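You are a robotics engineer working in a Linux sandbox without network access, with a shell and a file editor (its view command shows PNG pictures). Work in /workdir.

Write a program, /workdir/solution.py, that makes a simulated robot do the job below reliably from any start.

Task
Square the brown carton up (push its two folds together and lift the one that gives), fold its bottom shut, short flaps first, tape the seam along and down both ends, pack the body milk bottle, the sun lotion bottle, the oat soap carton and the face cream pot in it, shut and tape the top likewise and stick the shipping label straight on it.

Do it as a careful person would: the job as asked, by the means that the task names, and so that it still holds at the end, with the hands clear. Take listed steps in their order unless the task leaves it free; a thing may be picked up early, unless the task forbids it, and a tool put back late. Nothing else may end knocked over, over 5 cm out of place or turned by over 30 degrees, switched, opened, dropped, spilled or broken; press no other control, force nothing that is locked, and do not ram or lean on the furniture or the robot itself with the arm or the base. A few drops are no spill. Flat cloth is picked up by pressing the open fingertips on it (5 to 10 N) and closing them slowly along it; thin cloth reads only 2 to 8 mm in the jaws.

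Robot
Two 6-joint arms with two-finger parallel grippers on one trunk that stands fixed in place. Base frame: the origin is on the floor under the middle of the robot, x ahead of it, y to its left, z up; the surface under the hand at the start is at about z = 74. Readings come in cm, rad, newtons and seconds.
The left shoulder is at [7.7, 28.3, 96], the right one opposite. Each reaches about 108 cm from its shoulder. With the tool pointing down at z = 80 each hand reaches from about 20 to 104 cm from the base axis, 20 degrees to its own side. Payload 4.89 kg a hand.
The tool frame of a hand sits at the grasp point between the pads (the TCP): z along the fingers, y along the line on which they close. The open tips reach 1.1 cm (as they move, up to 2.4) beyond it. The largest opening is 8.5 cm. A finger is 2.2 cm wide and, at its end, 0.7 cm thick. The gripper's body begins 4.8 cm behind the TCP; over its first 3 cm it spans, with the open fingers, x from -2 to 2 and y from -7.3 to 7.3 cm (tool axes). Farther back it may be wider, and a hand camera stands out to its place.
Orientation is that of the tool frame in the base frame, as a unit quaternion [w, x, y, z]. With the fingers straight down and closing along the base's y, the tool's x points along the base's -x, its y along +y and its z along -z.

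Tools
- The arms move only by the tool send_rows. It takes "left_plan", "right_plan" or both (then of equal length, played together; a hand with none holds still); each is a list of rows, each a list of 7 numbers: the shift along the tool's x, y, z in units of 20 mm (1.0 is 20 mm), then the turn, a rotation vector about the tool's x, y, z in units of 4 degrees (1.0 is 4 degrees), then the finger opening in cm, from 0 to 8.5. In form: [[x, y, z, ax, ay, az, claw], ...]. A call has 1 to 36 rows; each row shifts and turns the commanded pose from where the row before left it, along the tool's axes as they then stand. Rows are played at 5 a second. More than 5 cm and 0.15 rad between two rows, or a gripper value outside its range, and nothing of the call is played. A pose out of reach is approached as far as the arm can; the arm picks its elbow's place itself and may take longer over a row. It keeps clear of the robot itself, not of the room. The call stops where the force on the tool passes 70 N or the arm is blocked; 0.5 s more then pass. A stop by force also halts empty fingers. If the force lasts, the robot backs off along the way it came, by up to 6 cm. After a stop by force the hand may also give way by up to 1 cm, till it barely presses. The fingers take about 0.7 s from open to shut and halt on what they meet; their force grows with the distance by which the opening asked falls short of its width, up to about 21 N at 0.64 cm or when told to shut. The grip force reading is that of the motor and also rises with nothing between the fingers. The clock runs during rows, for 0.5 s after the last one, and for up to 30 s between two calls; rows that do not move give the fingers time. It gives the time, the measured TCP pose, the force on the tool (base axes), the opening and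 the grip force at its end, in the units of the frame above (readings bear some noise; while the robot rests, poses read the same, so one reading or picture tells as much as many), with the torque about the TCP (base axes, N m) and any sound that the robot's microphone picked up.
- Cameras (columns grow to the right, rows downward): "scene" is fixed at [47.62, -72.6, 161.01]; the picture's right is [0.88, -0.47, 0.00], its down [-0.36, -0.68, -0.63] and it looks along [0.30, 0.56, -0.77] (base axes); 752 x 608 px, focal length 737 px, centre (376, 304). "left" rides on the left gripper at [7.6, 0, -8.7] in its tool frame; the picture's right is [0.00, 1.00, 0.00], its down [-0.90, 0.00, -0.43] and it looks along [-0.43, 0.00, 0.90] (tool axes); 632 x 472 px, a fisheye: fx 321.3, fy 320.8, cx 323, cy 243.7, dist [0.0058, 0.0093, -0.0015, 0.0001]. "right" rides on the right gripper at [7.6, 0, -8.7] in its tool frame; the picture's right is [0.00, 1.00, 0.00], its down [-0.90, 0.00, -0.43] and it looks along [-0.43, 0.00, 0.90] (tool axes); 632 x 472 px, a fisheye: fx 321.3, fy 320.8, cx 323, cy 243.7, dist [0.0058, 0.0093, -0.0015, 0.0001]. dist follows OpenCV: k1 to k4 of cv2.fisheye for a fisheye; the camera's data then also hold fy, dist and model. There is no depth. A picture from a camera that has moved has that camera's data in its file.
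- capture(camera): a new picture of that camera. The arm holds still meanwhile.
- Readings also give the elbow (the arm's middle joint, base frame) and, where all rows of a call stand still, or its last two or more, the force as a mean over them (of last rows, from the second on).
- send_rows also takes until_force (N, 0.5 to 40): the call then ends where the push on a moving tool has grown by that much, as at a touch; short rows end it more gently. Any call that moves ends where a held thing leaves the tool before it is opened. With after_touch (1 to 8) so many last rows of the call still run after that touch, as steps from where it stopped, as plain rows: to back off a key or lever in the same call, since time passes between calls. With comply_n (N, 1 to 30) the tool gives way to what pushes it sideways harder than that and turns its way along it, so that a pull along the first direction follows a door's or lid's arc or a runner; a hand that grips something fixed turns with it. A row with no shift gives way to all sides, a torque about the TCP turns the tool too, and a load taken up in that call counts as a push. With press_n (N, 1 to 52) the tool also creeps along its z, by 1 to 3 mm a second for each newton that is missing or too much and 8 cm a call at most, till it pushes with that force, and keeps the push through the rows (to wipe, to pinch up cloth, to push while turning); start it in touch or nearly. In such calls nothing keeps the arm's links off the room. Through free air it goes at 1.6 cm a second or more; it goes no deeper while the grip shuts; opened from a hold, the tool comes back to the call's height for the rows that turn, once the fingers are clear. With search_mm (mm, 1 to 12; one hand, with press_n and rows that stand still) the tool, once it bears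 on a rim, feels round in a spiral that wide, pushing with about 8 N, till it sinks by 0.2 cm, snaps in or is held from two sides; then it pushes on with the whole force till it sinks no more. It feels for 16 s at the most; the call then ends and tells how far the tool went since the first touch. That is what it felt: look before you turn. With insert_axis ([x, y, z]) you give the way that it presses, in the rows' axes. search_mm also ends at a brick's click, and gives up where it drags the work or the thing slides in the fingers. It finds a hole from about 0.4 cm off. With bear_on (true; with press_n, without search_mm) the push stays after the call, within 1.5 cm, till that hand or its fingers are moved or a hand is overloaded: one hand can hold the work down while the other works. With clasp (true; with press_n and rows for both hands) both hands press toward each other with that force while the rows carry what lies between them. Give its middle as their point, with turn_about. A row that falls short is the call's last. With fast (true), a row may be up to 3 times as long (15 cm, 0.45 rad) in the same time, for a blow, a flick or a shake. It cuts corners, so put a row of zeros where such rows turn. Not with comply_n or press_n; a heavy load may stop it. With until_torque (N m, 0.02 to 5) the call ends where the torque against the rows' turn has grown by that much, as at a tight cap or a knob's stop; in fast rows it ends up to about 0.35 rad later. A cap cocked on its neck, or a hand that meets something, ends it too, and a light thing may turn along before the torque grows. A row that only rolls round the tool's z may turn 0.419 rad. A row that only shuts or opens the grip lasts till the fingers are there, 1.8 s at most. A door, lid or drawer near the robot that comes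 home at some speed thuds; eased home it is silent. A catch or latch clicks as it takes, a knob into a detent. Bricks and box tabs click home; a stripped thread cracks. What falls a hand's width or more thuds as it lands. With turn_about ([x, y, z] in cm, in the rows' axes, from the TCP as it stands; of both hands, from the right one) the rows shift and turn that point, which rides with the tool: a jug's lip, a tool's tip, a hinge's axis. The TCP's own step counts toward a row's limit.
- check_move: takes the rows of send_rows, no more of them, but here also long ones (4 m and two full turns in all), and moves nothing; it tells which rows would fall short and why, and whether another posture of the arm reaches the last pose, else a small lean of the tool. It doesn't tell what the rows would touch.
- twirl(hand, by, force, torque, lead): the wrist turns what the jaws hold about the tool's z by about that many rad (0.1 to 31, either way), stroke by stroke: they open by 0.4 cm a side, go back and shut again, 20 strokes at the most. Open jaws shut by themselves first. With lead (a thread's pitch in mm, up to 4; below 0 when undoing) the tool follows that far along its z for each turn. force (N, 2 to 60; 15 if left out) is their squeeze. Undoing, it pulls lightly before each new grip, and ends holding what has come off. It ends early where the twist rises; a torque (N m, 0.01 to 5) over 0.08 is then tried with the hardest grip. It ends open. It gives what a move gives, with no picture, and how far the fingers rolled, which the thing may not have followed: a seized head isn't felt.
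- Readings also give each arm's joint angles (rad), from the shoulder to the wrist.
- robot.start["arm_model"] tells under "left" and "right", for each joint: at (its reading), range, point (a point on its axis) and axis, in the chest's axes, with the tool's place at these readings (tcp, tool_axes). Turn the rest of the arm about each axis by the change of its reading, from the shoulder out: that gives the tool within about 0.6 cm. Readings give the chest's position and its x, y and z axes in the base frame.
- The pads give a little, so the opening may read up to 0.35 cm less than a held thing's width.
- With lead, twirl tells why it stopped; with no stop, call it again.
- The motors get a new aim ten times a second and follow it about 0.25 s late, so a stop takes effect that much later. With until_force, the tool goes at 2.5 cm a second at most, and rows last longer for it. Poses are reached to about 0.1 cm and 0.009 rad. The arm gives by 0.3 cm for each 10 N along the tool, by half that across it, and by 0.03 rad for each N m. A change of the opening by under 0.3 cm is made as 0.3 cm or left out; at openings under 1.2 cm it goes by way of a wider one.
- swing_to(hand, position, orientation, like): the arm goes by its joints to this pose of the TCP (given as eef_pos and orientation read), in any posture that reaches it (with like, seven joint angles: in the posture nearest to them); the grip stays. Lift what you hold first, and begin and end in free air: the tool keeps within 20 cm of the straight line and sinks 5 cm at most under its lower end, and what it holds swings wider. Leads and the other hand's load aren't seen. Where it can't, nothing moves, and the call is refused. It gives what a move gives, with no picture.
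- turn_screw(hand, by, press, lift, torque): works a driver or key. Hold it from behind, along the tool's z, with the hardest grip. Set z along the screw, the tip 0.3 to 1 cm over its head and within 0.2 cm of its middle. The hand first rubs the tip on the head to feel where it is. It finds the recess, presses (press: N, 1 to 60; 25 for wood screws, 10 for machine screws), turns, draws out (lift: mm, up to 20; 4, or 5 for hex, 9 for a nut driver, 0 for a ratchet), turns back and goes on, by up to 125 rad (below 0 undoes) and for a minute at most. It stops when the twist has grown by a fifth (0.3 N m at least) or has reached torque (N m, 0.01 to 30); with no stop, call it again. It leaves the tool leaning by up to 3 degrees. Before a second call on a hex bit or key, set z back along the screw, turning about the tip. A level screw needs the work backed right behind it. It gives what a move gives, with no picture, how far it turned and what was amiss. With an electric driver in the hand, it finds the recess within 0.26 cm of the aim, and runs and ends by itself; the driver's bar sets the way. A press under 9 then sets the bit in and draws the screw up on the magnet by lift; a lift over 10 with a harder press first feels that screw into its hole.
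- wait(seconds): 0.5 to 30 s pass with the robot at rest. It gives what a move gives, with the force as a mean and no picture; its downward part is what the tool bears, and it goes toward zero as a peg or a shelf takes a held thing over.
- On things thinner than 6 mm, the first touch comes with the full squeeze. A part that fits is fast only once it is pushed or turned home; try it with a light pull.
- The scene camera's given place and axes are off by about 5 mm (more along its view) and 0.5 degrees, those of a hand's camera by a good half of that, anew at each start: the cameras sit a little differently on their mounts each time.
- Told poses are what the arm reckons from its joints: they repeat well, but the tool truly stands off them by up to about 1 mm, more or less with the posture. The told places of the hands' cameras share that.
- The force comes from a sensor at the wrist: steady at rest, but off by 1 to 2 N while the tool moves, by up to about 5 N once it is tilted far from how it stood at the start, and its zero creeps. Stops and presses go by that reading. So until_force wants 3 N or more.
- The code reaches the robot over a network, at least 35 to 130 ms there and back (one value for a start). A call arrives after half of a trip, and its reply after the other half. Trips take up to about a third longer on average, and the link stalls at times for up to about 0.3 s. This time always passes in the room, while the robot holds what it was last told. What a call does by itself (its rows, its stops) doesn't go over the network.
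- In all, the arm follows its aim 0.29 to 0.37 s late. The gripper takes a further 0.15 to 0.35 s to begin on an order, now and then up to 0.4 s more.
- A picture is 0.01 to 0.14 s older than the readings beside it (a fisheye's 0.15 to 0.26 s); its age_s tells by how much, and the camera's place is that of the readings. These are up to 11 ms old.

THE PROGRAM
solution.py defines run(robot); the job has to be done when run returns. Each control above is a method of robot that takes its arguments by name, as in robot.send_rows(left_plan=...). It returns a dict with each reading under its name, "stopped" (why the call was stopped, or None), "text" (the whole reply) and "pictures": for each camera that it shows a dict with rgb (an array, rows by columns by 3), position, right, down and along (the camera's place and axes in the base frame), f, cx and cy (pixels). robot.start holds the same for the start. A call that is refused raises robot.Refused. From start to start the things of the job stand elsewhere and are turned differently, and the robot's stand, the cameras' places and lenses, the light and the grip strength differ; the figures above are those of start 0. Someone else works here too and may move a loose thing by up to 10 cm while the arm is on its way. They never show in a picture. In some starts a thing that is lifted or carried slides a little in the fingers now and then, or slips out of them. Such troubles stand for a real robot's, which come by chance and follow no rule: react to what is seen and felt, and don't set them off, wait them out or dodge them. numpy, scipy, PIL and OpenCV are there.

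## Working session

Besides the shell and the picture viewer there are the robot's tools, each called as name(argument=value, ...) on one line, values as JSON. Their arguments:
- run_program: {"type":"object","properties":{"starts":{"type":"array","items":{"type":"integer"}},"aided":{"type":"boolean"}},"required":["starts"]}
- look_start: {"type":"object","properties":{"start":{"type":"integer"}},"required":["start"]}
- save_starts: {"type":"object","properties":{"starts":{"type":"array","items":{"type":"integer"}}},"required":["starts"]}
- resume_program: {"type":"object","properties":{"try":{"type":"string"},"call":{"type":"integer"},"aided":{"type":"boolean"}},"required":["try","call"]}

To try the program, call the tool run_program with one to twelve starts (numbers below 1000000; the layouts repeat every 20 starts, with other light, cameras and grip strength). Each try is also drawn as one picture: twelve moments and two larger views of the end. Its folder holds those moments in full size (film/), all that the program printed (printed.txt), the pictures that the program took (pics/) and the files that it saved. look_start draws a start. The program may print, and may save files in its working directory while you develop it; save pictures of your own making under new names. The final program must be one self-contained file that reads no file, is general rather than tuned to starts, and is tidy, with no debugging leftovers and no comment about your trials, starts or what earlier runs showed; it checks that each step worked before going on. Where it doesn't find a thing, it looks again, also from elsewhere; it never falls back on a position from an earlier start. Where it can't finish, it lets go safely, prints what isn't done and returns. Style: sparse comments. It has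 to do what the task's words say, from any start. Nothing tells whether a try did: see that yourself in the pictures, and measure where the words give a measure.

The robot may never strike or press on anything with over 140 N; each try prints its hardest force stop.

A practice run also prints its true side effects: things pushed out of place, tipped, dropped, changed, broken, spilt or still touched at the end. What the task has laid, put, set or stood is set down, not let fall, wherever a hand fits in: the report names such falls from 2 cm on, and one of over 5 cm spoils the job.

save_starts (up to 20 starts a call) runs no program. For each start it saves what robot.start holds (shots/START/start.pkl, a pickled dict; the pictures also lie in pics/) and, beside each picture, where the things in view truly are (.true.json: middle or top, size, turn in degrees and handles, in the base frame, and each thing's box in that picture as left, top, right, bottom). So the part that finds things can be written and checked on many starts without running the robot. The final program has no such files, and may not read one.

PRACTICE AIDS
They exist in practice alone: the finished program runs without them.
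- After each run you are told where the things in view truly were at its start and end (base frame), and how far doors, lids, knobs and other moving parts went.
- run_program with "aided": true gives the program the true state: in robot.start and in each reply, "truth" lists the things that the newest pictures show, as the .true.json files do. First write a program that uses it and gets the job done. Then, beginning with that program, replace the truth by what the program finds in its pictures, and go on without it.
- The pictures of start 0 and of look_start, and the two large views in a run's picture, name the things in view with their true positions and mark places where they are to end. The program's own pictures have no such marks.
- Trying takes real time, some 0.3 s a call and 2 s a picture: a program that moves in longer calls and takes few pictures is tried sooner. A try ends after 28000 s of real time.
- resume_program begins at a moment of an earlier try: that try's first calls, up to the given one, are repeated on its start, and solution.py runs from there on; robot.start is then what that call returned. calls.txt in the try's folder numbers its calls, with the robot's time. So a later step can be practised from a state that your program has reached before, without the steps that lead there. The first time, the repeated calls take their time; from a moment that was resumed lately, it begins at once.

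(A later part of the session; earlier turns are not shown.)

```bash
cd /workdir; ls -la . src dev | head -120; wc -l src/*.py; cat dev/build.sh
```

```text
.:
total 48
drwxr-xr-x  9 agent agent 4096 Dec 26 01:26 .
drwxr-xr-x 22 root  root  4096 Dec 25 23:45 ..
drwxr-xr-x  2 agent agent 4096 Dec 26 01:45 dev
drwxr-xr-x  2 agent agent 4096 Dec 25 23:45 pics
drwxr-xr-x 32 agent agent 4096 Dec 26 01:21 runs
drwxr-xr-x 22 agent agent 4096 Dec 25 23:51 shots
-rw-r--r--  1 agent agent 8565 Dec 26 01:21 solution.py
drwxr-xr-x  2 agent agent 4096 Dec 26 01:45 src
drwxr-xr-x  3 agent agent 4096 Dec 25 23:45 start0
drwxr-xr-x  2 agent agent 4096 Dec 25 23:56 view

dev:
total 228
drwxr-xr-x 2 agent agent 4096 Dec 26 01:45 .
drwxr-xr-x 9 agent agent 4096 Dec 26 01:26 ..
-rw-r--r-- 1 agent agent 4233 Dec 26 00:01 base.py
-rwxr-xr-x 1 agent agent  242 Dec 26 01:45 build.sh
-rw-r--r-- 1 agent agent 2305 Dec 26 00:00 cam.py
-rw-r--r-- 1 agent agent  222 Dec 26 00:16 common.py
-rw-r--r-- 1 agent agent 1767 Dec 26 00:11 dbg.py
-rw-r--r-- 1 agent agent  190 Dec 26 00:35 dry.py
-rw-r--r-- 1 agent agent 3736 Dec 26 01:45 dry2.py
-rw-r--r-- 1 agent agent 3437 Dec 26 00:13 fake.py
-rw-r--r-- 1 agent agent  681 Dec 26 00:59 geo.py
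-rw-r--r-- 1 agent agent  995 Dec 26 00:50 insp.py
-rw-r--r-- 1 agent agent 2016 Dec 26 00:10 k1.py
-rw-r--r-- 1 agent agent  908 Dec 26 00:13 k2.py
-rw-r--r-- 1 agent agent 1029 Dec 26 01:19 k3.py
-rw-r--r-- 1 agent agent 4403 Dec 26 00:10 kin.py
-rw-r--r-- 1 agent agent  213 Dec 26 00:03 last.sh
-rw-r--r-- 1 agent agent 2219 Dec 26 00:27 lay.py
-rw-r--r-- 1 agent agent 9525 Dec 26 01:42 layouts.pkl
-rw-r--r-- 1 agent agent  614 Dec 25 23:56 mont.py
-rw-r--r-- 1 agent agent 2081 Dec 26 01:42 p1.py
-rw-r--r-- 1 agent agent 1445 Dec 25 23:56 t1.py
-rw-r--r-- 1 agent agent 2108 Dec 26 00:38 t10.py
-rw-r--r-- 1 agent agent 1152 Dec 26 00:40 t11.py
-rw-r--r-- 1 agent agent 1908 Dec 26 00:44 t12.py
-rw-r--r-- 1 agent agent 1301 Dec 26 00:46 t13.py
-rw-r--r-- 1 agent agent  356 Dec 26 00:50 t14.py
-rw-r--r-- 1 agent agent 1270 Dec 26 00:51 t15.py
-rw-r--r-- 1 agent agent 1959 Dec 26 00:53 t16.py
-rw-r--r-- 1 agent agent 2001 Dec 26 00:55 t17.py
-rw-r--r-- 1 agent agent 1799 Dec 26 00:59 t18.py
-rw-r--r-- 1 agent agent 2304 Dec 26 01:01 t19.py
-rw-r--r-- 1 agent agent 2155 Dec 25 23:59 t2.py
-rw-r--r-- 1 agent agent 2571 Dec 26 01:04 t20.py
-rw-r--r-- 1 agent agent 2701 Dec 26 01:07 t21.py
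-rw-r--r-- 1 agent agent 4416 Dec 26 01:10 t22.py
-rw-r--r-- 1 agent agent  983 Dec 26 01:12 t23.py
-rw-r--r-- 1 agent agent 1575 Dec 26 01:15 t24.py
-rw-r--r-- 1 agent agent 1662 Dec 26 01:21 t25.py
-rw-r--r-- 1 agent agent 1650 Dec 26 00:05 t3.py
-rw-r--r-- 1 agent agent 2892 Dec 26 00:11 t4.py
-rw-r--r-- 1 agent agent 1364 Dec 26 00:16 t5.py
-rw-r--r-- 1 agent agent 1906 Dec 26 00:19 t6.py
-rw-r--r-- 1 agent agent 1526 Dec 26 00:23 t7.py
-rw-r--r-- 1 agent agent 3040 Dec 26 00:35 t8.py
-rw-r--r-- 1 agent agent  830 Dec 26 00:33 t9.py
-rw-r--r-- 1 agent agent 1250 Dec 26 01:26 v1.py
-rw-r--r-- 1 agent agent  643 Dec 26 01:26 v2.py
-rw-r--r-- 1 agent agent 1917 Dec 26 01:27 v3.py
-rw-r--r-- 1 agent agent  983 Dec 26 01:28 v4.py
-rw-r--r-- 1 agent agent 1972 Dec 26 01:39 v5.py
-rw-r--r-- 1 agent agent  763 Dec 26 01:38 v6.py

src:
total 68
drwxr-xr-x 2 agent agent  4096 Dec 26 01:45 .
drwxr-xr-x 9 agent agent  4096 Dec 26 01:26 ..
-rw-r--r-- 1 agent agent  1764 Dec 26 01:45 a_head.py
-rw-r--r-- 1 agent agent 11033 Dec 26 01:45 b_see.py
-rw-r--r-- 1 agent agent  7219 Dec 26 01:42 c_arms.py
-rw-r--r-- 1 agent agent  3371 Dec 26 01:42 d_plan.py
-rw-r--r-- 1 agent agent 31213 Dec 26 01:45 e_job.py
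   86 src/a_head.py
  219 src/b_see.py
  169 src/c_arms.py
   60 src/d_plan.py
  602 src/e_job.py
 1136 total
#!/bin/bash
# usage: build.sh [final | dev [try step]]
cd /workdir
if [ "$1" = final ]; then cat src/*.py | grep -v '# DEV' > solution.py; else cat src/*.py dev/probe.py > solution.py; [ -n "$2" ] && python3 dev/resume.py "$2" "$3"; fi; true
```

```bash
cd /workdir; cat src/a_head.py src/b_see.py
```

```text
"""Sets up a flat carton, tapes its bottom, packs it, tapes its top and labels it.

Lengths are in cm and angles in degrees. A pose on the table is (x, y, yaw).
"""
import collections
import contextlib
import functools
import itertools
import math
import re

import cv2
import numpy as np
from scipy import ndimage, optimize, sparse
from scipy.sparse import csgraph
from scipy.spatial.transform import Rotation

X, Y, Z = np.eye(3)
HANDS = ("left", "right")
TABLE = 74.0
WIDE = 8.5


class Failed(Exception):
    """A step that cannot be finished."""


def expect(condition, complaint):
    if not condition:
        raise Failed(complaint)


def vec(*parts):
    return np.array(parts, float)


def norm(v):
    return float(np.linalg.norm(v))


def unit(v):
    return np.asarray(v, float) / norm(v)


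def sind(angle):
    return math.sin(math.radians(angle))


def cosd(angle):
    return math.cos(math.radians(angle))


def wrap(angle, period=360.0):
    return (angle + period / 2) % period - period / 2


def heading(yaw):
    return vec(cosd(yaw), sind(yaw), 0)


def bearing(v):
    return math.degrees(math.atan2(v[1], v[0]))


def spot(pose, height=0.0):
    return vec(pose[0], pose[1], TABLE + height)


def turn(axis, angle):
    x, y, z = unit(axis)
    K = np.array([[0, -z, y], [z, 0, -x], [-y, x, 0]])
    return np.eye(3) + sind(angle) * K + (1 - cosd(angle)) * K @ K


def placed(points, pose):
    """Points of a thing, measured from its spot on the table, in the base frame."""
    return np.asarray(points, float) @ turn(Z, pose[2]).T + spot(pose)




def frame(z, x):
    """Tool axes with the fingers along z and the camera's side toward x."""
    z = unit(z)
    y = unit(np.cross(z, x))
    return np.column_stack([np.cross(y, z), y, z])


# ---- Seeing: silhouettes of known shapes are fitted to the colours in the hand cameras' pictures.

COLOURS = {
    "table": [(0.0, 0.0), (0.02, -0.17)],
    "white": [(-0.04, 0.11)],
    "card": [(0.16, -0.19), (0.25, -0.35)],
    "tape": [(0.39, -0.75)],
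    "yellow": [(0.11, -0.65), (0.14, -0.95)],
    "green": [(-0.23, -0.2)],
    "blue": [(-0.4, 0.59)],
    "orange": [(0.47, -0.52), (0.42, -0.25)],
    "red": [(0.9, 0.0)],
}


def likeness(tone, *names):
    """From 1 where the colour is one of the named to -1 where it is another; 0 where it is too dark to tell."""
    def distance(named):
        return np.min([np.hypot(tone[..., 1] - a, 0.6 * (tone[..., 2] - b)) for name, shades in COLOURS.items()
                       for a, b in shades if (name in names) == named], axis=0)

    light, red, blue = np.moveaxis(tone, -1, 0)
    dark = np.clip((-0.75 + 0.35 * (blue > 0.05) - light) * 5, 0, 1) * (abs(red + 0.06) < 0.18) + (light < -2.0)
    return (np.tanh((distance(False) - distance(True)) * 20) * (1 - np.minimum(dark, 1))).astype(np.float32)


class View:
    """A hand camera's picture, as log brightness, redness and blueness against the table's colour."""

    def __init__(self, picture, shift=0.0, white=None):
        self.lens = picture
        self.eye = np.array(picture["position"], float) + shift
        self.axes = np.column_stack([picture[k] for k in ("right", "down", "along")])
        r, g, b = np.log(cv2.GaussianBlur(picture["rgb"].astype(np.float32), (0, 0), 0.7) + 2).transpose(2, 0, 1)
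        tone = np.dstack([g, r - g, b - g])
        if white is None:
            pale = tone[(g > np.percentile(g, 60)) & (abs(r - g - 0.07) < 0.2) & (abs(b - g + 0.22) < 0.25)]
            white = np.median(pale, axis=0)
            for _ in range(6):
                white = np.median(pale[np.abs(pale - white)[:, 1:].max(axis=1) < 0.05], axis=0)
        self.white = white
        self.tone = tone - white

    def pixels(self, points):
        x, y, z = np.moveaxis((points - self.eye) @ self.axes, -1, 0)
        r = np.hypot(x, y) + 1e-9
        angle = np.arctan2(r, z)
        scale = angle * np.polyval([*self.lens["dist"][::-1], 1.0], angle ** 2) / r
        return np.stack([self.lens["cx"] + self.lens["f"] * x * scale,
                         self.lens["cy"] + self.lens["fy"] * y * scale], -1).astype(np.float32)

    def at(self, points):
        """Colours at a grid of points in space; black outside the picture."""
        return cv2.remap(self.tone, self.pixels(points), None, cv2.INTER_LINEAR, borderValue=(-4, 0, 0))


class Patch:
    """A square window round a point, facing the camera unless told otherwise, scored by colour."""

    def __init__(self, view, centre, half, colours, cells=180, facing=None):
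        self.eye, self.centre, self.half, self.fine = view.eye, centre, half, cells / (2 * half)
        self.axes = frame(centre - view.eye if facing is None else -facing, view.axes[:, 0])
        steps = np.arange(cells) / self.fine - half
        self.grid = centre + np.dstack(np.meshgrid(steps, steps)) @ self.axes[:, :2].T
        self.score = likeness(view.at(self.grid), *colours)

    def silhouette(self, solids):
        mask = np.zeros(self.score.shape, np.uint8)
        middle = (self.centre - self.eye) @ self.axes
        for points in solids:
            rays = (points - self.eye) @ self.axes
            flat = rays[:, :2] * middle[2] / np.maximum(rays[:, 2:], 1.0) - middle[:2] + self.half
            cv2.fillConvexPoly(mask, cv2.convexHull((flat * self.fine * 16).round().astype(np.int32)), 1, shift=4)
        return mask

    def blobs(self, size):
        """Middles of the matching blobs of about that width, the best first."""
        found = np.maximum(self.score, 0)
        near, round_it = (cv2.GaussianBlur(found, (0, 0), size * self.fine * k) for k in (0.3, 0.8))
        standing_out = near - 0.8 * round_it
        peaks = (standing_out == ndimage.maximum_filter(standing_out, int(size * self.fine))) & (standing_out > 0.1)
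        return self.grid[peaks][np.argsort(-standing_out[peaks])]


def best_of(value, start, steps):
    """The nearest maximum of a function."""
    x = np.array(start, float)
    for scale in (1.0, 0.4):
        x = optimize.minimize(lambda p: -value(p), x, method="Nelder-Mead", options=dict(
            initial_simplex=np.vstack([x, x + np.diag(steps) * scale]), xatol=0.02, fatol=1e9, maxfev=70 * len(x))).x
    return x


def fit(patches, solids, starts, steps, doubt=lambda values: 0.0):
    """Values for which the solids' silhouettes cover the colours best, and the share of them that agrees."""
    def value(values):
        shape = solids(values)
        return sum(cv2.sumElems(p.score * p.silhouette(shape))[0] / p.fine ** 2 for p in patches) - doubt(values)

    values = best_of(value, max(starts, key=value), steps)
    right = wrong = unseen = 0
    for patch in patches:
        inside = patch.silhouette(solids(values)) > 0
        ring = (ndimage.distance_transform_edt(~inside) < 0.2 * math.sqrt(inside.sum())) & ~inside
        right += (patch.score[inside] > 0.3).sum()
        wrong += (patch.score[inside] < -0.3).sum() + (patch.score[ring] > 0.3).sum()
        unseen += (abs(patch.score[inside]) <= 0.3).sum()
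    return values, right / max(right + wrong + 0.3 * unseen, 1)


def mount_error(view, position, axes):
    """How far a hand camera sits from its told place (tool axes), by the outline of the open fingertips."""
    outline = [((1.1, 4.9, 1.12), (1.1, 4.3, 1.12), Z), ((1.0, 4.25, 1.12), (-1.0, 4.25, 1.12), -Y),
               ((-1.1, 4.25, 1.0), (-1.1, 4.25, -1.5), -Y)]
    sides = [np.vstack([(np.linspace(a, b, 12) + out * gap) * (1, s, 1) for a, b, out in outline for s in (1, -1)])
             for gap in (0.08, -0.08)]

    def contrast(shifts):
        outer, inner = (view.at((side - shifts[:, None]) @ axes.T + position)[..., 0] for side in sides)
        return np.tanh(outer - inner).sum(axis=1)

    tried = np.array(list(itertools.product(np.linspace(-0.8, 0.8, 21), repeat=3)))
    return best_of(lambda shift: contrast(shift[None])[0], tried[contrast(tried).argmax()], [0.06] * 3) - 0.24 * Z


def block(xs, ys, zs):
    return np.array(list(itertools.product(xs, ys, zs)), float)


def drum(radius, zs, x=0.0, y=0.0):
    return np.array([(x + radius * cosd(a), y + radius * sind(a), z) for a in range(0, 360, 15) for z in zs])


def sheet(xs, ys, z):
    """A grid of points on a level rectangle."""
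    return block(np.linspace(*xs, 12), np.linspace(*ys, 12), [z]).reshape(12, 12, 3)


# The dark marks tell a thing's two ends apart. A bottle's pose is that of its body, the gun's that of its hub.
Thing = collections.namedtuple("Thing", "colours solids width marks", defaults=[None])
BOTTLE = np.vstack([block((-4.3, 4.3), (-2.3, 2.3), (1.3, 2.1)), block((-4.5, 4.5), (-1.4, 1.4), (0.4, 3.0))])
CAP = sheet((5.0, 6.2), (-0.6, 0.6), 2.2)
SLOTS = np.vstack([sheet((-4.0, -3.0), (6 * side, 12 * side), 0.8) for side in (1, -1)])
THINGS = {
    "flat carton": Thing(("card",), [block((-18.5, 18.5), (-12.65, 12.65), (0, 0.8))], 25.3, SLOTS),
    "tray": Thing(("yellow", "green", "blue", "orange", "white"), [block((-14.5, 14.5), (-9.5, 9.5), (0, 1.8))], 19),
    "tape gun": Thing(("red",), [drum(3.7, [5.4]), block((-18.75, -6.3), (-3.55, -1.35), (1.3, 4.5))], 7.4),
    "label": Thing(("white",), [block((-5.7, 5.7), (-3.8, 3.8), [7.5])], 7.6, sheet((-4.6, -2.6), (-2, 2), 7.5)),
    "body milk bottle": Thing(("white",), [BOTTLE * (1, 0.87, 1), block((4, 6.5), (-1, 1), (1.2, 2.4))], 4.6, CAP),
    "sun lotion bottle": Thing(("orange", "tape", "red"), [BOTTLE], 4.6, CAP),
    "oat soap carton": Thing(("green",), [block((-4, 4), (-2.75, 2.75), (0.4, 3.4))], 5.5),
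    "face cream pot": Thing(("blue",), [drum(2.7, (3.2, 4.4))], 5.4),
}


def locate(views, name, centre, half, depth=math.inf):
    """Pose of a thing that lies round the centre, or None. Depth narrows the search along x."""
    thing = THINGS[name]
    height, reach = thing.solids[0][:, 2].max(), np.hypot(*np.vstack(thing.solids)[:, :2].T).max()
    best, best_share = None, 0.55
    for view in views:
        seeds = Patch(view, spot(centre, height), half, thing.colours, facing=Z).blobs(thing.width)
        for seed in seeds[abs(seeds[:, 0] - centre[0]) < depth][:4]:
            pose, share = fit([Patch(v, seed, 1.3 * reach + 2, thing.colours) for v in views],
                              lambda pose: [placed(points, pose) for points in thing.solids],
                              [(seed[0], seed[1], yaw) for yaw in range(-180, 180, 10)],
                              (thing.width / 8, thing.width / 8, 6))
            if share > best_share:
                best, best_share = pose, share
    if best is not None and thing.marks is not None:
        best = min((best, best + 180 * Z),
                   key=lambda pose: max(view.at(placed(thing.marks, pose))[..., 0].mean() for view in views))
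    globals()["SHARE"] = best_share  # DEV
    return None if best is None else vec(best[0], best[1], wrap(best[2]))


def table_edge(views):
    """How far ahead the table begins."""
    xs = np.arange(30.0, 70.0, 0.25)
    steps = 0.0
    for view in views:
        tone = view.at(block(xs, np.arange(-20.0, 21.0), [TABLE]).reshape(len(xs), -1, 3))
        floor = (abs(tone[..., 1] - 0.02) < 0.07) & (tone[..., 2] < -0.09) & (tone[..., 0] > -2.0)
        table = (abs(tone[..., 1]) < 0.07) & (tone[..., 2] > -0.09) & (tone[..., 0] > -0.7)
        steps = steps + np.cumsum((floor * 1.0 - table).mean(axis=1))
    return float(xs[np.argmax(steps)])


# The carton's own axes are x along its seam and z up. Its flaps' angles count from upright, inward.
HALF_LENGTH, HALF_WIDTH, WALL, FLAP, CARD = 11.35, 7.85, 10.1, 7.6, 0.35
GUN_ROLL = (-10.55, 5.9)


def tube(shear):
    """The squared carton as it lies on its side."""
    height = 2 * CARD + math.sqrt(max(15 ** 2 - shear ** 2, 0))
    foot = block((-HALF_LENGTH, HALF_LENGTH), (-FLAP - WALL / 2, FLAP + WALL / 2), [0])
    return [np.vstack([foot - X * shear / 2, foot + vec(shear / 2, 0, height)])]


def on_end():
    return [block((-WALL / 2 - 0.2, WALL / 2 + FLAP), (-HALF_WIDTH, HALF_WIDTH), (0, 2 * HALF_LENGTH))]


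def standing(rim, *angles):
    solids = [block((-HALF_LENGTH, HALF_LENGTH), (-HALF_WIDTH, HALF_WIDTH), (0, rim))]
    flaps = [(out, HALF_LENGTH, 7.1, rim - 0.3) for out in (X, -X)] + [(out, HALF_WIDTH, 11, rim) for out in (Y, -Y)]
    for (out, half, width, height), angle in zip(flaps, angles):
        hinge, along = out * (half - CARD / 2) + Z * height, (X + Y - abs(out)) * width
        tip = hinge + FLAP * (Z * cosd(angle) - out * sind(angle))
        solids.append(np.array([hinge + along, hinge - along, tip + along, tip - along]))
    return solids


def share_of(views, points, *colours):
    """How much of a grid of points has these colours, in the view that shows most of it."""
    return max(float((likeness(view.at(points), *colours) > 0.3).mean()) for view in views)
```

```bash
cd /workdir; cat src/c_arms.py src/d_plan.py
```

```text
# ---- Moving. A hand's pose is (position, tool axes, opening); None keeps a part as it is.

def down(yaw=0.0):
    """Fingers straight down; at yaw 0 the camera is on the robot's side."""
    return frame(-Z, -heading(yaw))


def leaning(out, lean):
    """The camera is on the side `out`, and the wrist leans that way."""
    return frame(-Z * cosd(lean) - out * sind(lean), out)


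def tips_at(point, axes, gap, x=0.0, y=0.0):
    """The pose that brings a place on the fingertips' end plane to the point."""
    reach = np.interp(gap, [0, 2, 4, 6, 7.5, 8.5], [2.45, 2.42, 2.22, 1.87, 1.47, 1.12])
    return point - axes @ vec(x, y, reach), axes, gap


def touching(point, normal, axes, gap):
    """The pose in which the fingertips just touch a surface at the point."""
    return tips_at(point + normal * (1.1 * abs(normal @ axes[:, 0]) + (gap / 2 + 0.7) * abs(normal @ axes[:, 1])),
                   axes, gap)


def shifted(pose, by):
    return pose[0] + by, pose[1], pose[2]


def opened(pose, gap):
    return pose[0], pose[1], gap


def rotvec(start, end):
    return Rotation.from_matrix(start.T @ end).as_rotvec()


def halfway(hand, start, end):
    """Tool axes midway, going round the way that the wrist's range allows."""
    middle = -45 if hand == "left" else 45
    spin = wrap(bearing(-end[:, 0]) - middle) - wrap(bearing(-start[:, 0]) - middle)
    return turn(Z, spin / 2) @ start @ Rotation.from_rotvec(rotvec(start, turn(Z, -spin) @ end) / 2).as_matrix()


class Arms:
    """Both arms with their cameras, moved by poses in the base frame."""

    def __init__(self, robot):
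        self.robot, self.state = robot, robot.start
        self.aim = {hand: (*self.measured(hand), WIDE) for hand in HANDS}
        self.holding, self.heard = set(), ""
        self.mount, self.white = {}, {}

    def read(self, hand, what):
        return np.array(self.state[f"{hand}_{what}"], float)

    def measured(self, hand):
        w, x, y, z = self.read(hand, "orientation")
        return self.read(hand, "eef_pos"), Rotation.from_quat([x, y, z, w]).as_matrix()

    def force(self, hand):
        return self.read(hand, "mean force" if f"{hand}_mean force" in self.state else "contact_force")

    def calibrate(self):
        for hand in HANDS:
            view = View(self.state["pictures"][hand])
            self.white[hand], self.mount[hand] = view.white, mount_error(view, *self.measured(hand))
        return [self.view(hand, self.state) for hand in HANDS]

    def view(self, hand, reply):
        return View(reply["pictures"][hand], self.measured(hand)[1] @ self.mount[hand], self.white[hand])

    def look(self, *hands):
        self.wait()
        for hand in hands:
            if norm(self.force(hand)) < 6:
                self.settle(hand)
        return [self.view(hand, self.robot.capture(camera=hand)) for hand in hands]

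    def wait(self, seconds=0.5):
        self.state = self.robot.wait(seconds=seconds)

    def settle(self, hand, pressing=False):
        """Takes the aim from the readings; a hand that presses stands short of its aim."""
        position, axes = self.measured(hand)
        force = self.force(hand)
        self.aim[hand] = (position - force / 25 * (pressing and norm(force) > 6), axes, self.aim[hand][2])

    def split(self, paths, step):
        """Per hand the poses, one to a row, that lead along its path."""
        poses = {hand: [self.aim[hand]] for hand in paths}
        for goals in zip(*paths.values()):
            legs = {}
            for hand, goal in zip(paths, goals):
                start = poses[hand][-1]
                position, axes, gap = (old if new is None else new for old, new in zip(start, goal))
                legs[hand] = (start, position - start[0], rotvec(start[1], axes), gap)
            count = max(1, *(math.ceil(max(norm(way) / step, norm(spin) / 0.12) - 1e-3)
                             for _, way, spin, _ in legs.values()))
            for hand, (start, way, spin, gap) in legs.items():
                poses[hand] += [(start[0] + way * t, start[1] @ Rotation.from_rotvec(spin * t).as_matrix(), gap)
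                                for t in np.arange(1, count + 1) / count]
        return {hand: poses[hand][1:] for hand in paths}

    def move(self, paths, step=3.0, **options):
        """Takes each hand along its poses, in step with the other. False if a touch ended the move early."""
        while any(paths.values()):
            poses = self.split(paths, step)
            total = len(next(iter(poses.values())))
            count = math.ceil(total / math.ceil(total / 36))
            plans = {f"{hand}_plan": [[*map(float, a[1].T @ (b[0] - a[0]) / 2),
                                       *map(float, np.degrees(rotvec(a[1], b[1])) / 4), float(b[2])]
                                      for a, b in zip([self.aim[hand], *poses[hand]], poses[hand][:count])]
                     for hand in poses}
            self.state = self.robot.send_rows(**plans, **options)
            self.heard += str(self.state.get("heard") or "")
            stop = self.state["stopped"] or ""
            row = re.search(r"row (\d+)", stop)
            count = min(count, int(row.group(1))) if row else count
            for hand in poses:
                self.aim[hand] = poses[hand][count - 1]
                if stop or any(key.startswith(f"{hand} hand out of reach") for key in self.state):
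                    self.settle(hand, pressing="left the tool" not in stop)
            if "as much as was asked" in stop:
                return False
            if "left the tool" in stop:
                for hand in list(self.holding):
                    self.check_hold(hand)
                count -= 1
            else:
                expect(not stop, stop)
            paths = {hand: poses[hand][count:] for hand in poses}
        return True

    def one(self, hand, *poses, **options):
        return self.move({hand: poses}, **options)

    def both(self, *pairs, **options):
        return self.move(dict(zip(HANDS, zip(*pairs))), **options)

    def travel(self, height, **goals):
        """Up to that height over the table at least, across, and down to the goals."""
        paths = {}
        for hand, goal in goals.items():
            start = self.aim[hand]
            first, last = (pose[0] + Z * max(0.0, TABLE + height - pose[0][2]) for pose in (start, goal))
            paths[hand] = [(first, None, None), ((first + last) / 2, halfway(hand, start[1], goal[1]), goal[2]),
                           (last, goal[1], None), goal]
        self.move(paths, step=4.0)

    def grip(self, hand, gap):
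        self.one(hand, (None, None, gap), (None, None, gap))

    def grasp(self, hand, width):
        self.grip(hand, 0.0)
        self.wait()
        expect(abs(self.read(hand, "finger_gap") - width) < 0.6, "the fingers closed on something else, or on nothing")
        self.holding.add(hand)

    def check_hold(self, hand):
        self.wait()
        if self.read(hand, "finger_gap") < 1.0:
            self.holding.discard(hand)
            raise Failed("the thing slipped out of the fingers")

    def release(self, hand, gap):
        self.holding.discard(hand)
        self.grip(hand, gap)


# ---- Making room: the flat carton is slid to where both hands fit at its folds.

def room_round(tray, gun, far):
    """A function that tells how far points are from the tray, the gun and a line across the table."""
    blocked = np.zeros((280, 400), np.uint8)
    for points in (placed(THINGS["tray"].solids[0], tray), placed(THINGS["tape gun"].solids[1], gun),
                   placed(np.vstack([drum(5.4, [0]), drum(1.5, [0], -GUN_ROLL[0], -GUN_ROLL[1])]), gun)):
        cv2.fillConvexPoly(blocked, cv2.convexHull((2 * points[:, 1::-1] + (200, 0)).round().astype(np.int32)), 1)
    blocked[round(2 * far):] = 1
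    distance = (ndimage.distance_transform_edt(1 - blocked) - ndimage.distance_transform_edt(blocked)) / 2
    return lambda xs, ys: distance[np.clip(np.rint(2 * xs), 0, 279).astype(int),
                                   np.clip(np.rint(2 * ys) + 200, 0, 399).astype(int)]


def outline(xs, ys):
    corners = block(xs, ys, [0])[[0, 1, 3, 2]]
    return np.vstack([np.linspace(a, b, math.ceil(norm(b - a) / 2), endpoint=False)
                      for a, b in zip(corners, np.roll(corners, 1, axis=0))])


def slide_route(flat, room, edge):
    """The cheapest way to a pose in which the carton can be squared; empty if it lies well already."""
    yaw = wrap(flat[2] + 90) - 90
    spans = (np.arange(-32, 17), np.arange(-18, 19),
             5 * np.arange(round(min(0, -90 - yaw) / 5) - 4, round(max(0, -90 - yaw) / 5) + 5))
    poses = np.stack(np.meshgrid(*spans, indexing="ij"), -1) + vec(flat[0], flat[1], yaw)
    xs, ys, yaws = np.moveaxis(poses, -1, 0)
    start = tuple(int(np.argmin(abs(span))) for span in spans)

    def clearance(points):
        turned = [points @ turn(Z, angle).T for angle in yaws[0, 0]]
        return np.dstack([room(xs[..., :1] + p[:, 0], ys[..., :1] + p[:, 1]).min(axis=2) for p in turned])

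    body = clearance(outline((-18.5, 18.5), (-12.65, 12.65)))
    hands = clearance(np.vstack([outline((-22.2, -18.5), (-3.7, 3.7)), outline((18.5, 25), (-2.2, 2.2))]))
    nearest = max(53, edge + 10)

    def unfit(spare):
        lacks = (20 * (spare - hands), 10 * (spare - body), 10 * (nearest + spare - xs),
                 4 * (xs + spare - min(edge + 27, 76)), 3 * (abs(yaws + 90) + 5 * spare - 15))
        return sum(np.maximum(lack, 0) for lack in lacks)

    toll = 1 + 4 * np.maximum(2 - body, 0) ** 2 + 20 * np.maximum(nearest - 3 - xs, 0)
    nodes = np.arange(toll.size).reshape(toll.shape)
    links = []
    for way in list(itertools.product((-1, 0, 1), repeat=3))[:13]:
        a, b = (tuple(slice(max(0, s * w), n + min(0, s * w)) for w, n in zip(way, toll.shape)) for s in (1, -1))
        links.append([part.ravel() for part in ((toll[a] + toll[b]) * norm(vec(*way) * (1, 1, 1.5)) / 8,
                                                nodes[a], nodes[b])])
    costs, rows, columns = (np.concatenate(part) for part in zip(*links))
    cost, before = csgraph.dijkstra(sparse.csr_matrix((costs, (rows, columns)), shape=(toll.size,) * 2),
                                    directed=False, indices=nodes[start], return_predecessors=True)
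    route = [int(np.argmin(cost + unfit(1.2).ravel()))]
    if unfit(0.0)[start] <= unfit(0.0).flat[route[0]] + 3:
        return []
    while before[route[-1]] >= 0:
        route.append(before[route[-1]])
    return list(poses.reshape(-1, 3)[route[::-1]])
```

```bash
cd /workdir; sed -n 1,330p src/e_job.py | cat -n | sed 's/^ *//' 
```

```text
1	
2	
3	# ---- The job.
4	
5	SEAM_BEARING = 160.0
6	HIGH_RIM, LOW_RIM = WALL + FLAP, WALL + 0.2
7	GUN_GRIP = vec(-20.3, 3.45, 0.0)
8	ROLLER_PUSH = 7.0
9	# Width, height of the fingertips over the thing's foot, and where in the carton that foot goes.
10	GOODS = {
11	    "body milk bottle": (4.6, 0.7, (3.6, -1.2, 0.5)),
12	    "sun lotion bottle": (4.6, 0.7, (-3.6, -1.2, 0.5)),
13	    "oat soap carton": (5.5, 0.7, (0.0, -2.15, 0.4)),
14	    "face cream pot": (5.4, 1.5, (0.0, -2.15, 3.4)),
15	}
16	
17	
18	def clasping(centre, across, half, sweep):
19	    """Both hands with their fingertips on opposite walls, swung about the line between them."""
20	    return [tips_at(centre + out * half, turn(across, sweep) @ leaning(out, 30), 5.0, x=-1.1)
21	            for out in (across, -across)]
22	
23	
24	def gun_in_hand(sag):
25	    """Tool axes in the gun's axes: from the handle to the roller, toward the roll, and along the roller."""
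26	    return turn(Y, -30 - sag) @ down()
27	
28	
29	class Job:
30	    """The steps of the job. Each begins with a look, so that it can be tried again.
31	
32	    The standing carton has its middle at c, its seam along d (toward the robot) and n across it (to the left).
33	    """
34	
35	    def __init__(self, robot):
36	        self.arms = Arms(robot)
37	        self.seen, self.taken_from = {}, {}
38	        self.edge = self.far = self.place = self.pose = None
39	        self.rim, self.flaps = HIGH_RIM, np.zeros(4)
40	
41	    def steps(self):
42	        packing = [(f"pack the {name}", functools.partial(self.pack, name)) for name in GOODS]
43	        return [("find the things", self.survey), ("square the carton up", self.square),
44	                ("stand it bottom up", self.stand_up), ("turn it to the hands", self.turn_round),
45	                ("fold the bottom shut", self.shut), ("tape the bottom", self.tape),
46	                ("tip the carton on its end", self.tip_on_end), ("set it upright", self.set_upright),
47	                ("spread the top flaps", self.spread), *packing,
48	                ("fold the top shut", self.shut), ("tape the top", self.tape),
49	                ("stick the label on", self.label), ("take the hands away", self.overview)]
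50	
51	    def attempt(self, step):
52	        for tries_left in reversed(range(4)):
53	            try:
54	                return step()
55	            except (Failed, self.arms.robot.Refused) as trouble:
56	                self.let_go()
57	                if not tries_left:
58	                    raise Failed(trouble) from trouble
59	                print(f"Trying again: {trouble}")
60	
61	    def let_go(self):
62	        """Frees and lifts both hands, and puts back what they hold."""
63	        arms = self.arms
64	        for hand in HANDS:
65	            with contextlib.suppress(Failed, arms.robot.Refused):
66	                position, axes, gap = arms.aim[hand]
67	                if hand not in arms.holding:
68	                    arms.grip(hand, min(WIDE, float(arms.read(hand, "finger_gap")) + 1.5))
69	                    position = position - 2 * axes[:, 2]
70	                arms.one(hand, (position, None, None),
71	                         (vec(*position[:2], max(position[2] + 8 * (hand in arms.holding), TABLE + 32)), None, None))
72	        for hand in list(arms.holding):
73	            with contextlib.suppress(Failed, arms.robot.Refused):
74	                self.put_back(hand)
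75	
76	    def put_back(self, hand):
77	        pose = self.taken_from[hand]
78	        self.arms.travel(self.rim + 13, **{hand: opened(shifted(pose, 5 * Z), 0.0)})
79	        self.arms.one(hand, opened(shifted(pose, -0.2 * Z), 0.0), step=0.5, until_force=8)
80	        self.arms.release(hand, pose[2])
81	        self.arms.one(hand, shifted(pose, 10 * Z))
82	
83	    # Looking
84	
85	    def overview(self, ahead=0.0, aside=22.0):
86	        x = max(self.edge, 42) + 26 + ahead
87	        self.arms.travel(34, **{hand: (vec(x, y, TABLE + 44), leaning(-X, -8), WIDE)
88	                                for hand, y in zip(HANDS, (aside, -aside))})
89	        return self.arms.look(*HANDS)
90	
91	    def search(self, *names):
92	        """Looks for things from high over the table, from one place after another."""
93	        missing = list(names)
94	        for ahead, aside in ((0, 22), (-10, 38), (4, 13)):
95	            views = self.overview(ahead, aside)
96	            for name in list(missing):
97	                pose = locate(views, name, vec(self.edge + 21, 0), 70, depth=23)
98	                if pose is not None:
99	                    self.seen[name] = pose
100	                    missing.remove(name)
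101	            if not missing:
102	                return
103	        raise Failed(f"I can't find the {missing[0]}")
104	
105	    def find(self, name, hand, axes, offset=(0, 0, 0)):
106	        """Looks at a thing from above its last known place; searches the table if it has gone from there."""
107	        for _ in range(2):
108	            self.arms.travel(self.rim + 13, **{hand: (placed(offset, self.seen[name]) + 27 * Z, axes, WIDE)})
109	            pose = locate(self.arms.look(hand), name, self.seen[name], 17)
110	            if pose is not None:
111	                self.seen[name] = pose
112	                return pose
113	            self.search(name)
114	        raise Failed(f"I can't see the {name} from above")
115	
116	    def axes(self):
117	        d = heading(self.pose[2])
118	        return spot(self.pose), d, np.cross(d, Z)
119	
120	    def see_carton(self, shape, form=(), spread=(), top=25.0):
121	        """Fits the carton's pose and the values of its form to pictures from both sides."""
122	        form, spread = np.array(form, float), np.array(spread, float)
123	        for higher in (0, 8):
124	            c, d, n = self.axes()
125	            across = max(d, n, key=lambda v: v[1])
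126	            self.arms.travel(top + 8, **{hand: (c + 11 * out + (top + 19 + higher) * Z, leaning(out, 22), WIDE)
127	                                         for hand, out in zip(HANDS, (across, -across))})
128	            views = self.arms.look(*HANDS)
129	            patches = [Patch(view, c + top / 2 * Z, 28, ("card", "tape"), 240) for view in views]
130	            values, share = fit(
131	                patches, lambda v: [placed(points, v) for points in shape(*v[3:])],
132	                [np.append(self.pose + way, form) for way in itertools.product(*[range(-9, 10, 3)] * 2, (-16, 0, 16))],
133	                np.append((1, 1, 4), spread / 2), lambda v: np.sum(((v[3:] - form) / spread) ** 2))
134	            if share > 0.8:
135	                self.pose = values[:3]
136	                return values[3:]
137	        raise Failed("the carton doesn't stand as it should")
138	
139	    def see_flaps(self):
140	        top = self.rim + FLAP * max(cosd(angle) for angle in self.flaps)
141	        self.flaps = self.see_carton(functools.partial(standing, self.rim), self.flaps, [12] * 4, top)
142	        return self.axes()
143	
144	    def survey(self):
145	        self.edge = table_edge(self.arms.calibrate())
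146	        self.search("flat carton", "tray", "tape gun", "label")
147	        self.far = max(self.edge + 42, placed(THINGS["flat carton"].solids[0], self.seen["flat carton"])[:, 0].max() + 1)
148	
149	    # Setting the carton up
150	
151	    def slide(self, route):
152	        """Presses two fingertips on the flat carton and takes it along the route."""
153	        middle = (route[0][2] + route[-1][2]) / 2
154	        way = heading(90 - middle)
155	        way = way / max(abs(way[0]) / 16, abs(way[1]) / 10.2)
156	
157	        def hands(pose, height):
158	            return [tips_at(placed(side * way, pose) + height * Z, down(pose[2] - middle), 0.0) for side in (1, -1)]
159	
160	        self.arms.travel(12, **dict(zip(HANDS, hands(route[0], 4))))
161	        self.arms.both(hands(route[0], 0), step=0.8)
162	        expect(all(self.arms.force(hand)[2] > 5 for hand in HANDS), "a fingertip missed the carton")
163	        self.arms.both(*(hands(pose, 0) for pose in route[2:-1:2] + route[-1:]), step=0.7)
164	        self.arms.both(hands(route[-1], 4), step=1.0)
165	
166	    def make_room(self):
167	        for _ in range(8):
168	            room = room_round(self.seen["tray"], self.seen["tape gun"], self.far)
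169	            route = slide_route(self.seen["flat carton"], room, self.edge)
170	            if not route:
171	                return
172	            self.slide(list(itertools.takewhile(lambda pose: abs(pose[2] - route[0][2]) < 47, route)))
173	            self.search("flat carton", "tray", "tape gun")
174	        raise Failed("the flat carton won't slide to where the hands fit")
175	
176	    def square(self):
177	        """The left hand pushes one fold along the table while the right hand lifts the other."""
178	        arms = self.arms
179	        self.search("flat carton", "tray", "tape gun")
180	        self.make_room()
181	        flat = self.seen["flat carton"]
182	        aligned = turn(Z, flat[2] + 90)
183	
184	        def hands(angle, squeeze=0.0, press=0.0):
185	            fold = 18.5 - 11 * (1 - cosd(min(angle, 90))) + 0.12 * max(0, angle - 108)
186	            lean = np.clip((angle - 50) * 0.75, 4, 44)
187	            height = 0.12 + 2.2 * sind(lean)
188	            face = (CARD - (max(height, CARD * (1 + cosd(angle))) - CARD) * cosd(angle)) / sind(angle)
189	            left = tips_at(vec(0, fold + face - squeeze, height), leaning(Y, lean), 5.0, x=-1.1)
190	            right = tips_at(vec(0, fold - 22 - 15 * cosd(angle) + squeeze, 0.25 + 15 * sind(angle) - press),
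191	                            turn(X, np.interp(angle, [20, 100], [22, 6])) @ down(), 5.0, y=-2.5)
192	            return [(spot(flat) + aligned @ position, aligned @ axes, gap) for position, axes, gap in (left, right)]
193	
194	        beside = hands(2, -1.0)
195	        arms.travel(14, **{hand: shifted(pose, 6 * Z) for hand, pose in zip(HANDS, beside)})
196	        expect(arms.both(beside, step=0.5, until_force=12), "there is no room beside the folds")
197	        arms.both(hands(2, 1.2), step=0.5)
198	        expect(all(norm(arms.force(hand)[:2]) > 15 for hand in HANDS), "the folds aren't between the hands")
199	        arms.both(hands(5, 1.2), hands(10, 1.1), step=0.4)
200	        arms.both(hands(15, 0.9), hands(20, 0.6), hands(35, 0.3), step=0.7)
201	        if not arms.both(*(hands(angle, 0.2, 0.1) for angle in range(40, 71, 10)), step=0.5, until_force=22):
202	            arms.both(hands(40), hands(20), hands(2), beside, step=1.0)
203	            raise Failed("the carton doesn't open")
204	        arms.both(*(hands(angle, 0.1, 0.2) for angle in (80, 90, 100)), hands(108, 0, 0.3), step=1.0)
205	
206	        # Bent past square, the card springs back to square.
207	        position, axes, _ = hands(108)[0]
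208	        out = aligned @ Y
209	        arms.one("left", (position - 6 * axes[:, 2] + 2 * out, None, None), (position + 14 * (out + Z), None, None))
210	        arms.one("right", *(hands(angle, 0, 0.15)[1] for angle in (114, 120, 126, 131, 135)), step=0.8)
211	        arms.wait(3)
212	        arms.one("right", *(hands(angle, 0, -0.3)[1] for angle in range(130, 79, -10)), hands(80, -1, -4)[1], step=1.2)
213	        self.pose = vec(*(spot(flat) + out)[:2], bearing(out))
214	        expect(abs(self.see_carton(tube, [0], [4], 16)[0]) < 4, "the carton sprang back")
215	
216	    def tip(self, start, across, end, across_end, half, sweep, height):
217	        """Clasps the carton at a point, lifts that to the height, turns it a quarter over and sets it down."""
218	        arms = self.arms
219	        beside = clasping(start, across, half + 2.5, sweep)
220	        arms.travel(29, **{hand: shifted(pose, 3 * Z) for hand, pose in zip(HANDS, beside)})
221	        arms.both(beside)
222	        free = [arms.force(hand) for hand in HANDS]
223	        arms.both(clasping(start, across, half - 0.45, sweep), step=0.6)
224	        if min(norm(arms.force(hand) - tare) for hand, tare in zip(HANDS, free)) < 7:
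225	            arms.both(beside)
226	            raise Failed("the carton isn't between the hands")
227	        arms.both(*(clasping(vec(*(start + (end - start) * t)[:2], TABLE + height),
228	                             unit(across + (across_end - across) * t), half - 0.45, sweep + 90 * t)
229	                    for t in np.linspace(0, 1, 7)), clasping(end + Z, across_end, half - 0.45, sweep + 90), step=1.4)
230	        arms.both(clasping(end, across_end, half - 0.45, sweep + 90), step=0.5)
231	        arms.both(clasping(end, across_end, half + 2.5, sweep + 90), step=0.8)
232	        arms.both(clasping(end + 6 * Z, across_end, half + 5, sweep + 70),
233	                  clasping(vec(*end[:2], TABLE + 28), across_end, half + 5, 0))
234	
235	    def stand_up(self):
236	        room = room_round(self.seen["tray"], self.seen["tape gun"], 139)
237	        x = max(59, self.edge + 15)
238	        self.place = vec(x, max(range(-15, 26), key=lambda y: room(x, y) - 0.1 * abs(y)))
239	        self.see_carton(tube, [0], [4], 16)
240	        c, d, _ = self.axes()
241	        self.tip(c + HALF_WIDTH * Z, d, spot(self.place, FLAP + WALL / 2), Y, HALF_LENGTH, -45, 16.7)
242	        self.pose = vec(*self.place, 90)
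243	
244	    def turn_round(self):
245	        """Takes the standing carton by its short flaps and turns its seam to where both arms reach well."""
246	        def hands(pose, height, gap):
247	            return [(placed(vec(side * 11.2, 0, height), pose), down(pose[2] - 90), gap) for side in (1, -1)]
248	
249	        goal, held = vec(*self.place, SEAM_BEARING), self.rim + 5.8
250	        for _ in range(4):
251	            self.see_flaps()
252	            if abs(goal[2] - self.pose[2]) < 7 and norm((goal - self.pose)[:2]) < 2.5:
253	                return
254	            self.arms.travel(held + 8, **dict(zip(HANDS, hands(self.pose, held + 6, 5.0))))
255	            expect(self.arms.both(hands(self.pose, held, 5.0), step=0.5, until_force=8), "a flap is in the way")
256	            self.arms.both(hands(self.pose, held, 0.0), hands(self.pose, held, 0.0))
257	            self.arms.both(*(hands(pose, held + 1, 0.0) for pose in np.linspace(self.pose, goal, 8)),
258	                           hands(goal, held, 0.0), step=1.2)
259	            self.arms.both(hands(goal, held, 5.0), hands(goal, held, 5.0))
260	            self.arms.both(hands(goal, held + 8, 5.0))
261	            self.pose = goal.copy()
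262	        raise Failed("the carton won't turn")
263	
264	    def tip_on_end(self):
265	        c, _, n = self.see_flaps()
266	        goal = vec(*self.place, SEAM_BEARING) + 2 * X
267	        self.tip(c + (FLAP + WALL / 2) * Z, n, spot(goal, HALF_LENGTH), heading(goal[2] - 90), HALF_WIDTH, -60, 17.7)
268	        self.pose = goal
269	
270	    def set_upright(self):
271	        self.see_carton(on_end, top=2 * HALF_LENGTH)
272	        c, d, n = self.axes()
273	        goal = vec(*self.place, SEAM_BEARING) + 2 * X
274	        self.tip(c + d + HALF_LENGTH * Z, n, spot(goal, 6.4), heading(goal[2] - 90), HALF_WIDTH, -60, 15.9)
275	        self.pose, self.rim, self.flaps = goal, LOW_RIM, np.zeros(4)
276	
277	    # Folding
278	
279	    def on_flaps(self, short, angle, radius, lean, off=0.0, inside=False):
280	        """Both hands with their fingertips on a pair of flaps that stand at this angle."""
281	        c, d, n = self.axes()
282	        way, half, height, gap = (d, HALF_LENGTH, self.rim - 0.4, 0.0) if short else (n, HALF_WIDTH, self.rim, 5.0)
283	        poses = []
284	        for out in (way, -way):
285	            normal = (out * cosd(angle) + Z * sind(angle)) * (-1 if inside else 1)
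286	            point = c + out * (half - CARD / 2) + height * Z + radius * (Z * cosd(angle) - out * sind(angle))
287	            poses.append(touching(point + normal * (CARD / 2 + off), normal, leaning(out, lean), gap))
288	        return poses
289	
290	    def fold_short_flaps(self):
291	        """Creased well past level, they stay down under the long flaps."""
292	        arms = self.arms
293	        arms.travel(self.rim + 13, **dict(zip(HANDS, self.on_flaps(True, 0, 9.5, 8, 3))))
294	        expect(arms.both(self.on_flaps(True, 0, 4.6, 8, 3), step=0.5, until_force=8), "a short flap is in the way")
295	        arms.both(*(self.on_flaps(True, angle, 4.6, 8) for angle in range(0, 91, 15)), step=1.0)
296	        arms.both(*(self.on_flaps(True, angle, 4.6, 8) for angle in (110, 130, 150)), step=0.5, until_force=14)
297	        arms.wait(14)
298	        arms.both(self.on_flaps(True, 110, 4.6, 8), self.on_flaps(True, 85, 4.6, 8, 3), step=1.2)
299	        arms.both(self.on_flaps(True, 85, 4.6, 8, 11))
300	
301	    def fold_long_flaps(self):
302	        """The fingers keep their height at first: rising, they would lift the carton by its flaps."""
303	        arms = self.arms
304	        c, _, n = self.axes()
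305	
306	        def outside(distance, height, lean):
307	            return [tips_at(c + out * distance + (self.rim + height) * Z, leaning(out, lean), 5.0, x=-1.1)
308	                    for out in (n, -n)]
309	
310	        clear = HALF_WIDTH + 2 + FLAP * sind(max(0, -self.flaps[2:].min()))
311	        arms.travel(self.rim + 13, **dict(zip(HANDS, outside(clear, 9, 10))))
312	        arms.both(outside(clear, 1.6, 10), step=1.2)
313	        arms.both(outside(min(clear, 11.5), 2.4, 10), outside(8.4, 2.8, 20), step=0.7)
314	        path = [self.on_flaps(False, angle, radius, 28) for angle, radius in
315	                ((15, 3.2), (35, 3.7), (50, 4.5), (65, 5), (80, 5), (90, 5), (97, 5))]
316	        folded = arms.both(*path[:3], step=0.5, until_force=18)
317	        if folded:
318	            arms.both(*path[3:], step=0.8)
319	            arms.wait(8)
320	            arms.both(*path[4:1:-1], self.on_flaps(False, 30, 5, 28, 3), step=1.2)
321	        else:
322	            arms.both(outside(clear, 3, 10), step=1.0)
323	        expect(folded, "the long flaps catch on the short ones")
324	
325	    def shut(self):
326	        self.see_flaps()
327	        self.fold_short_flaps()
328	        self.flaps[:2] = 85
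329	        self.see_flaps()
330	        self.fold_long_flaps()
```

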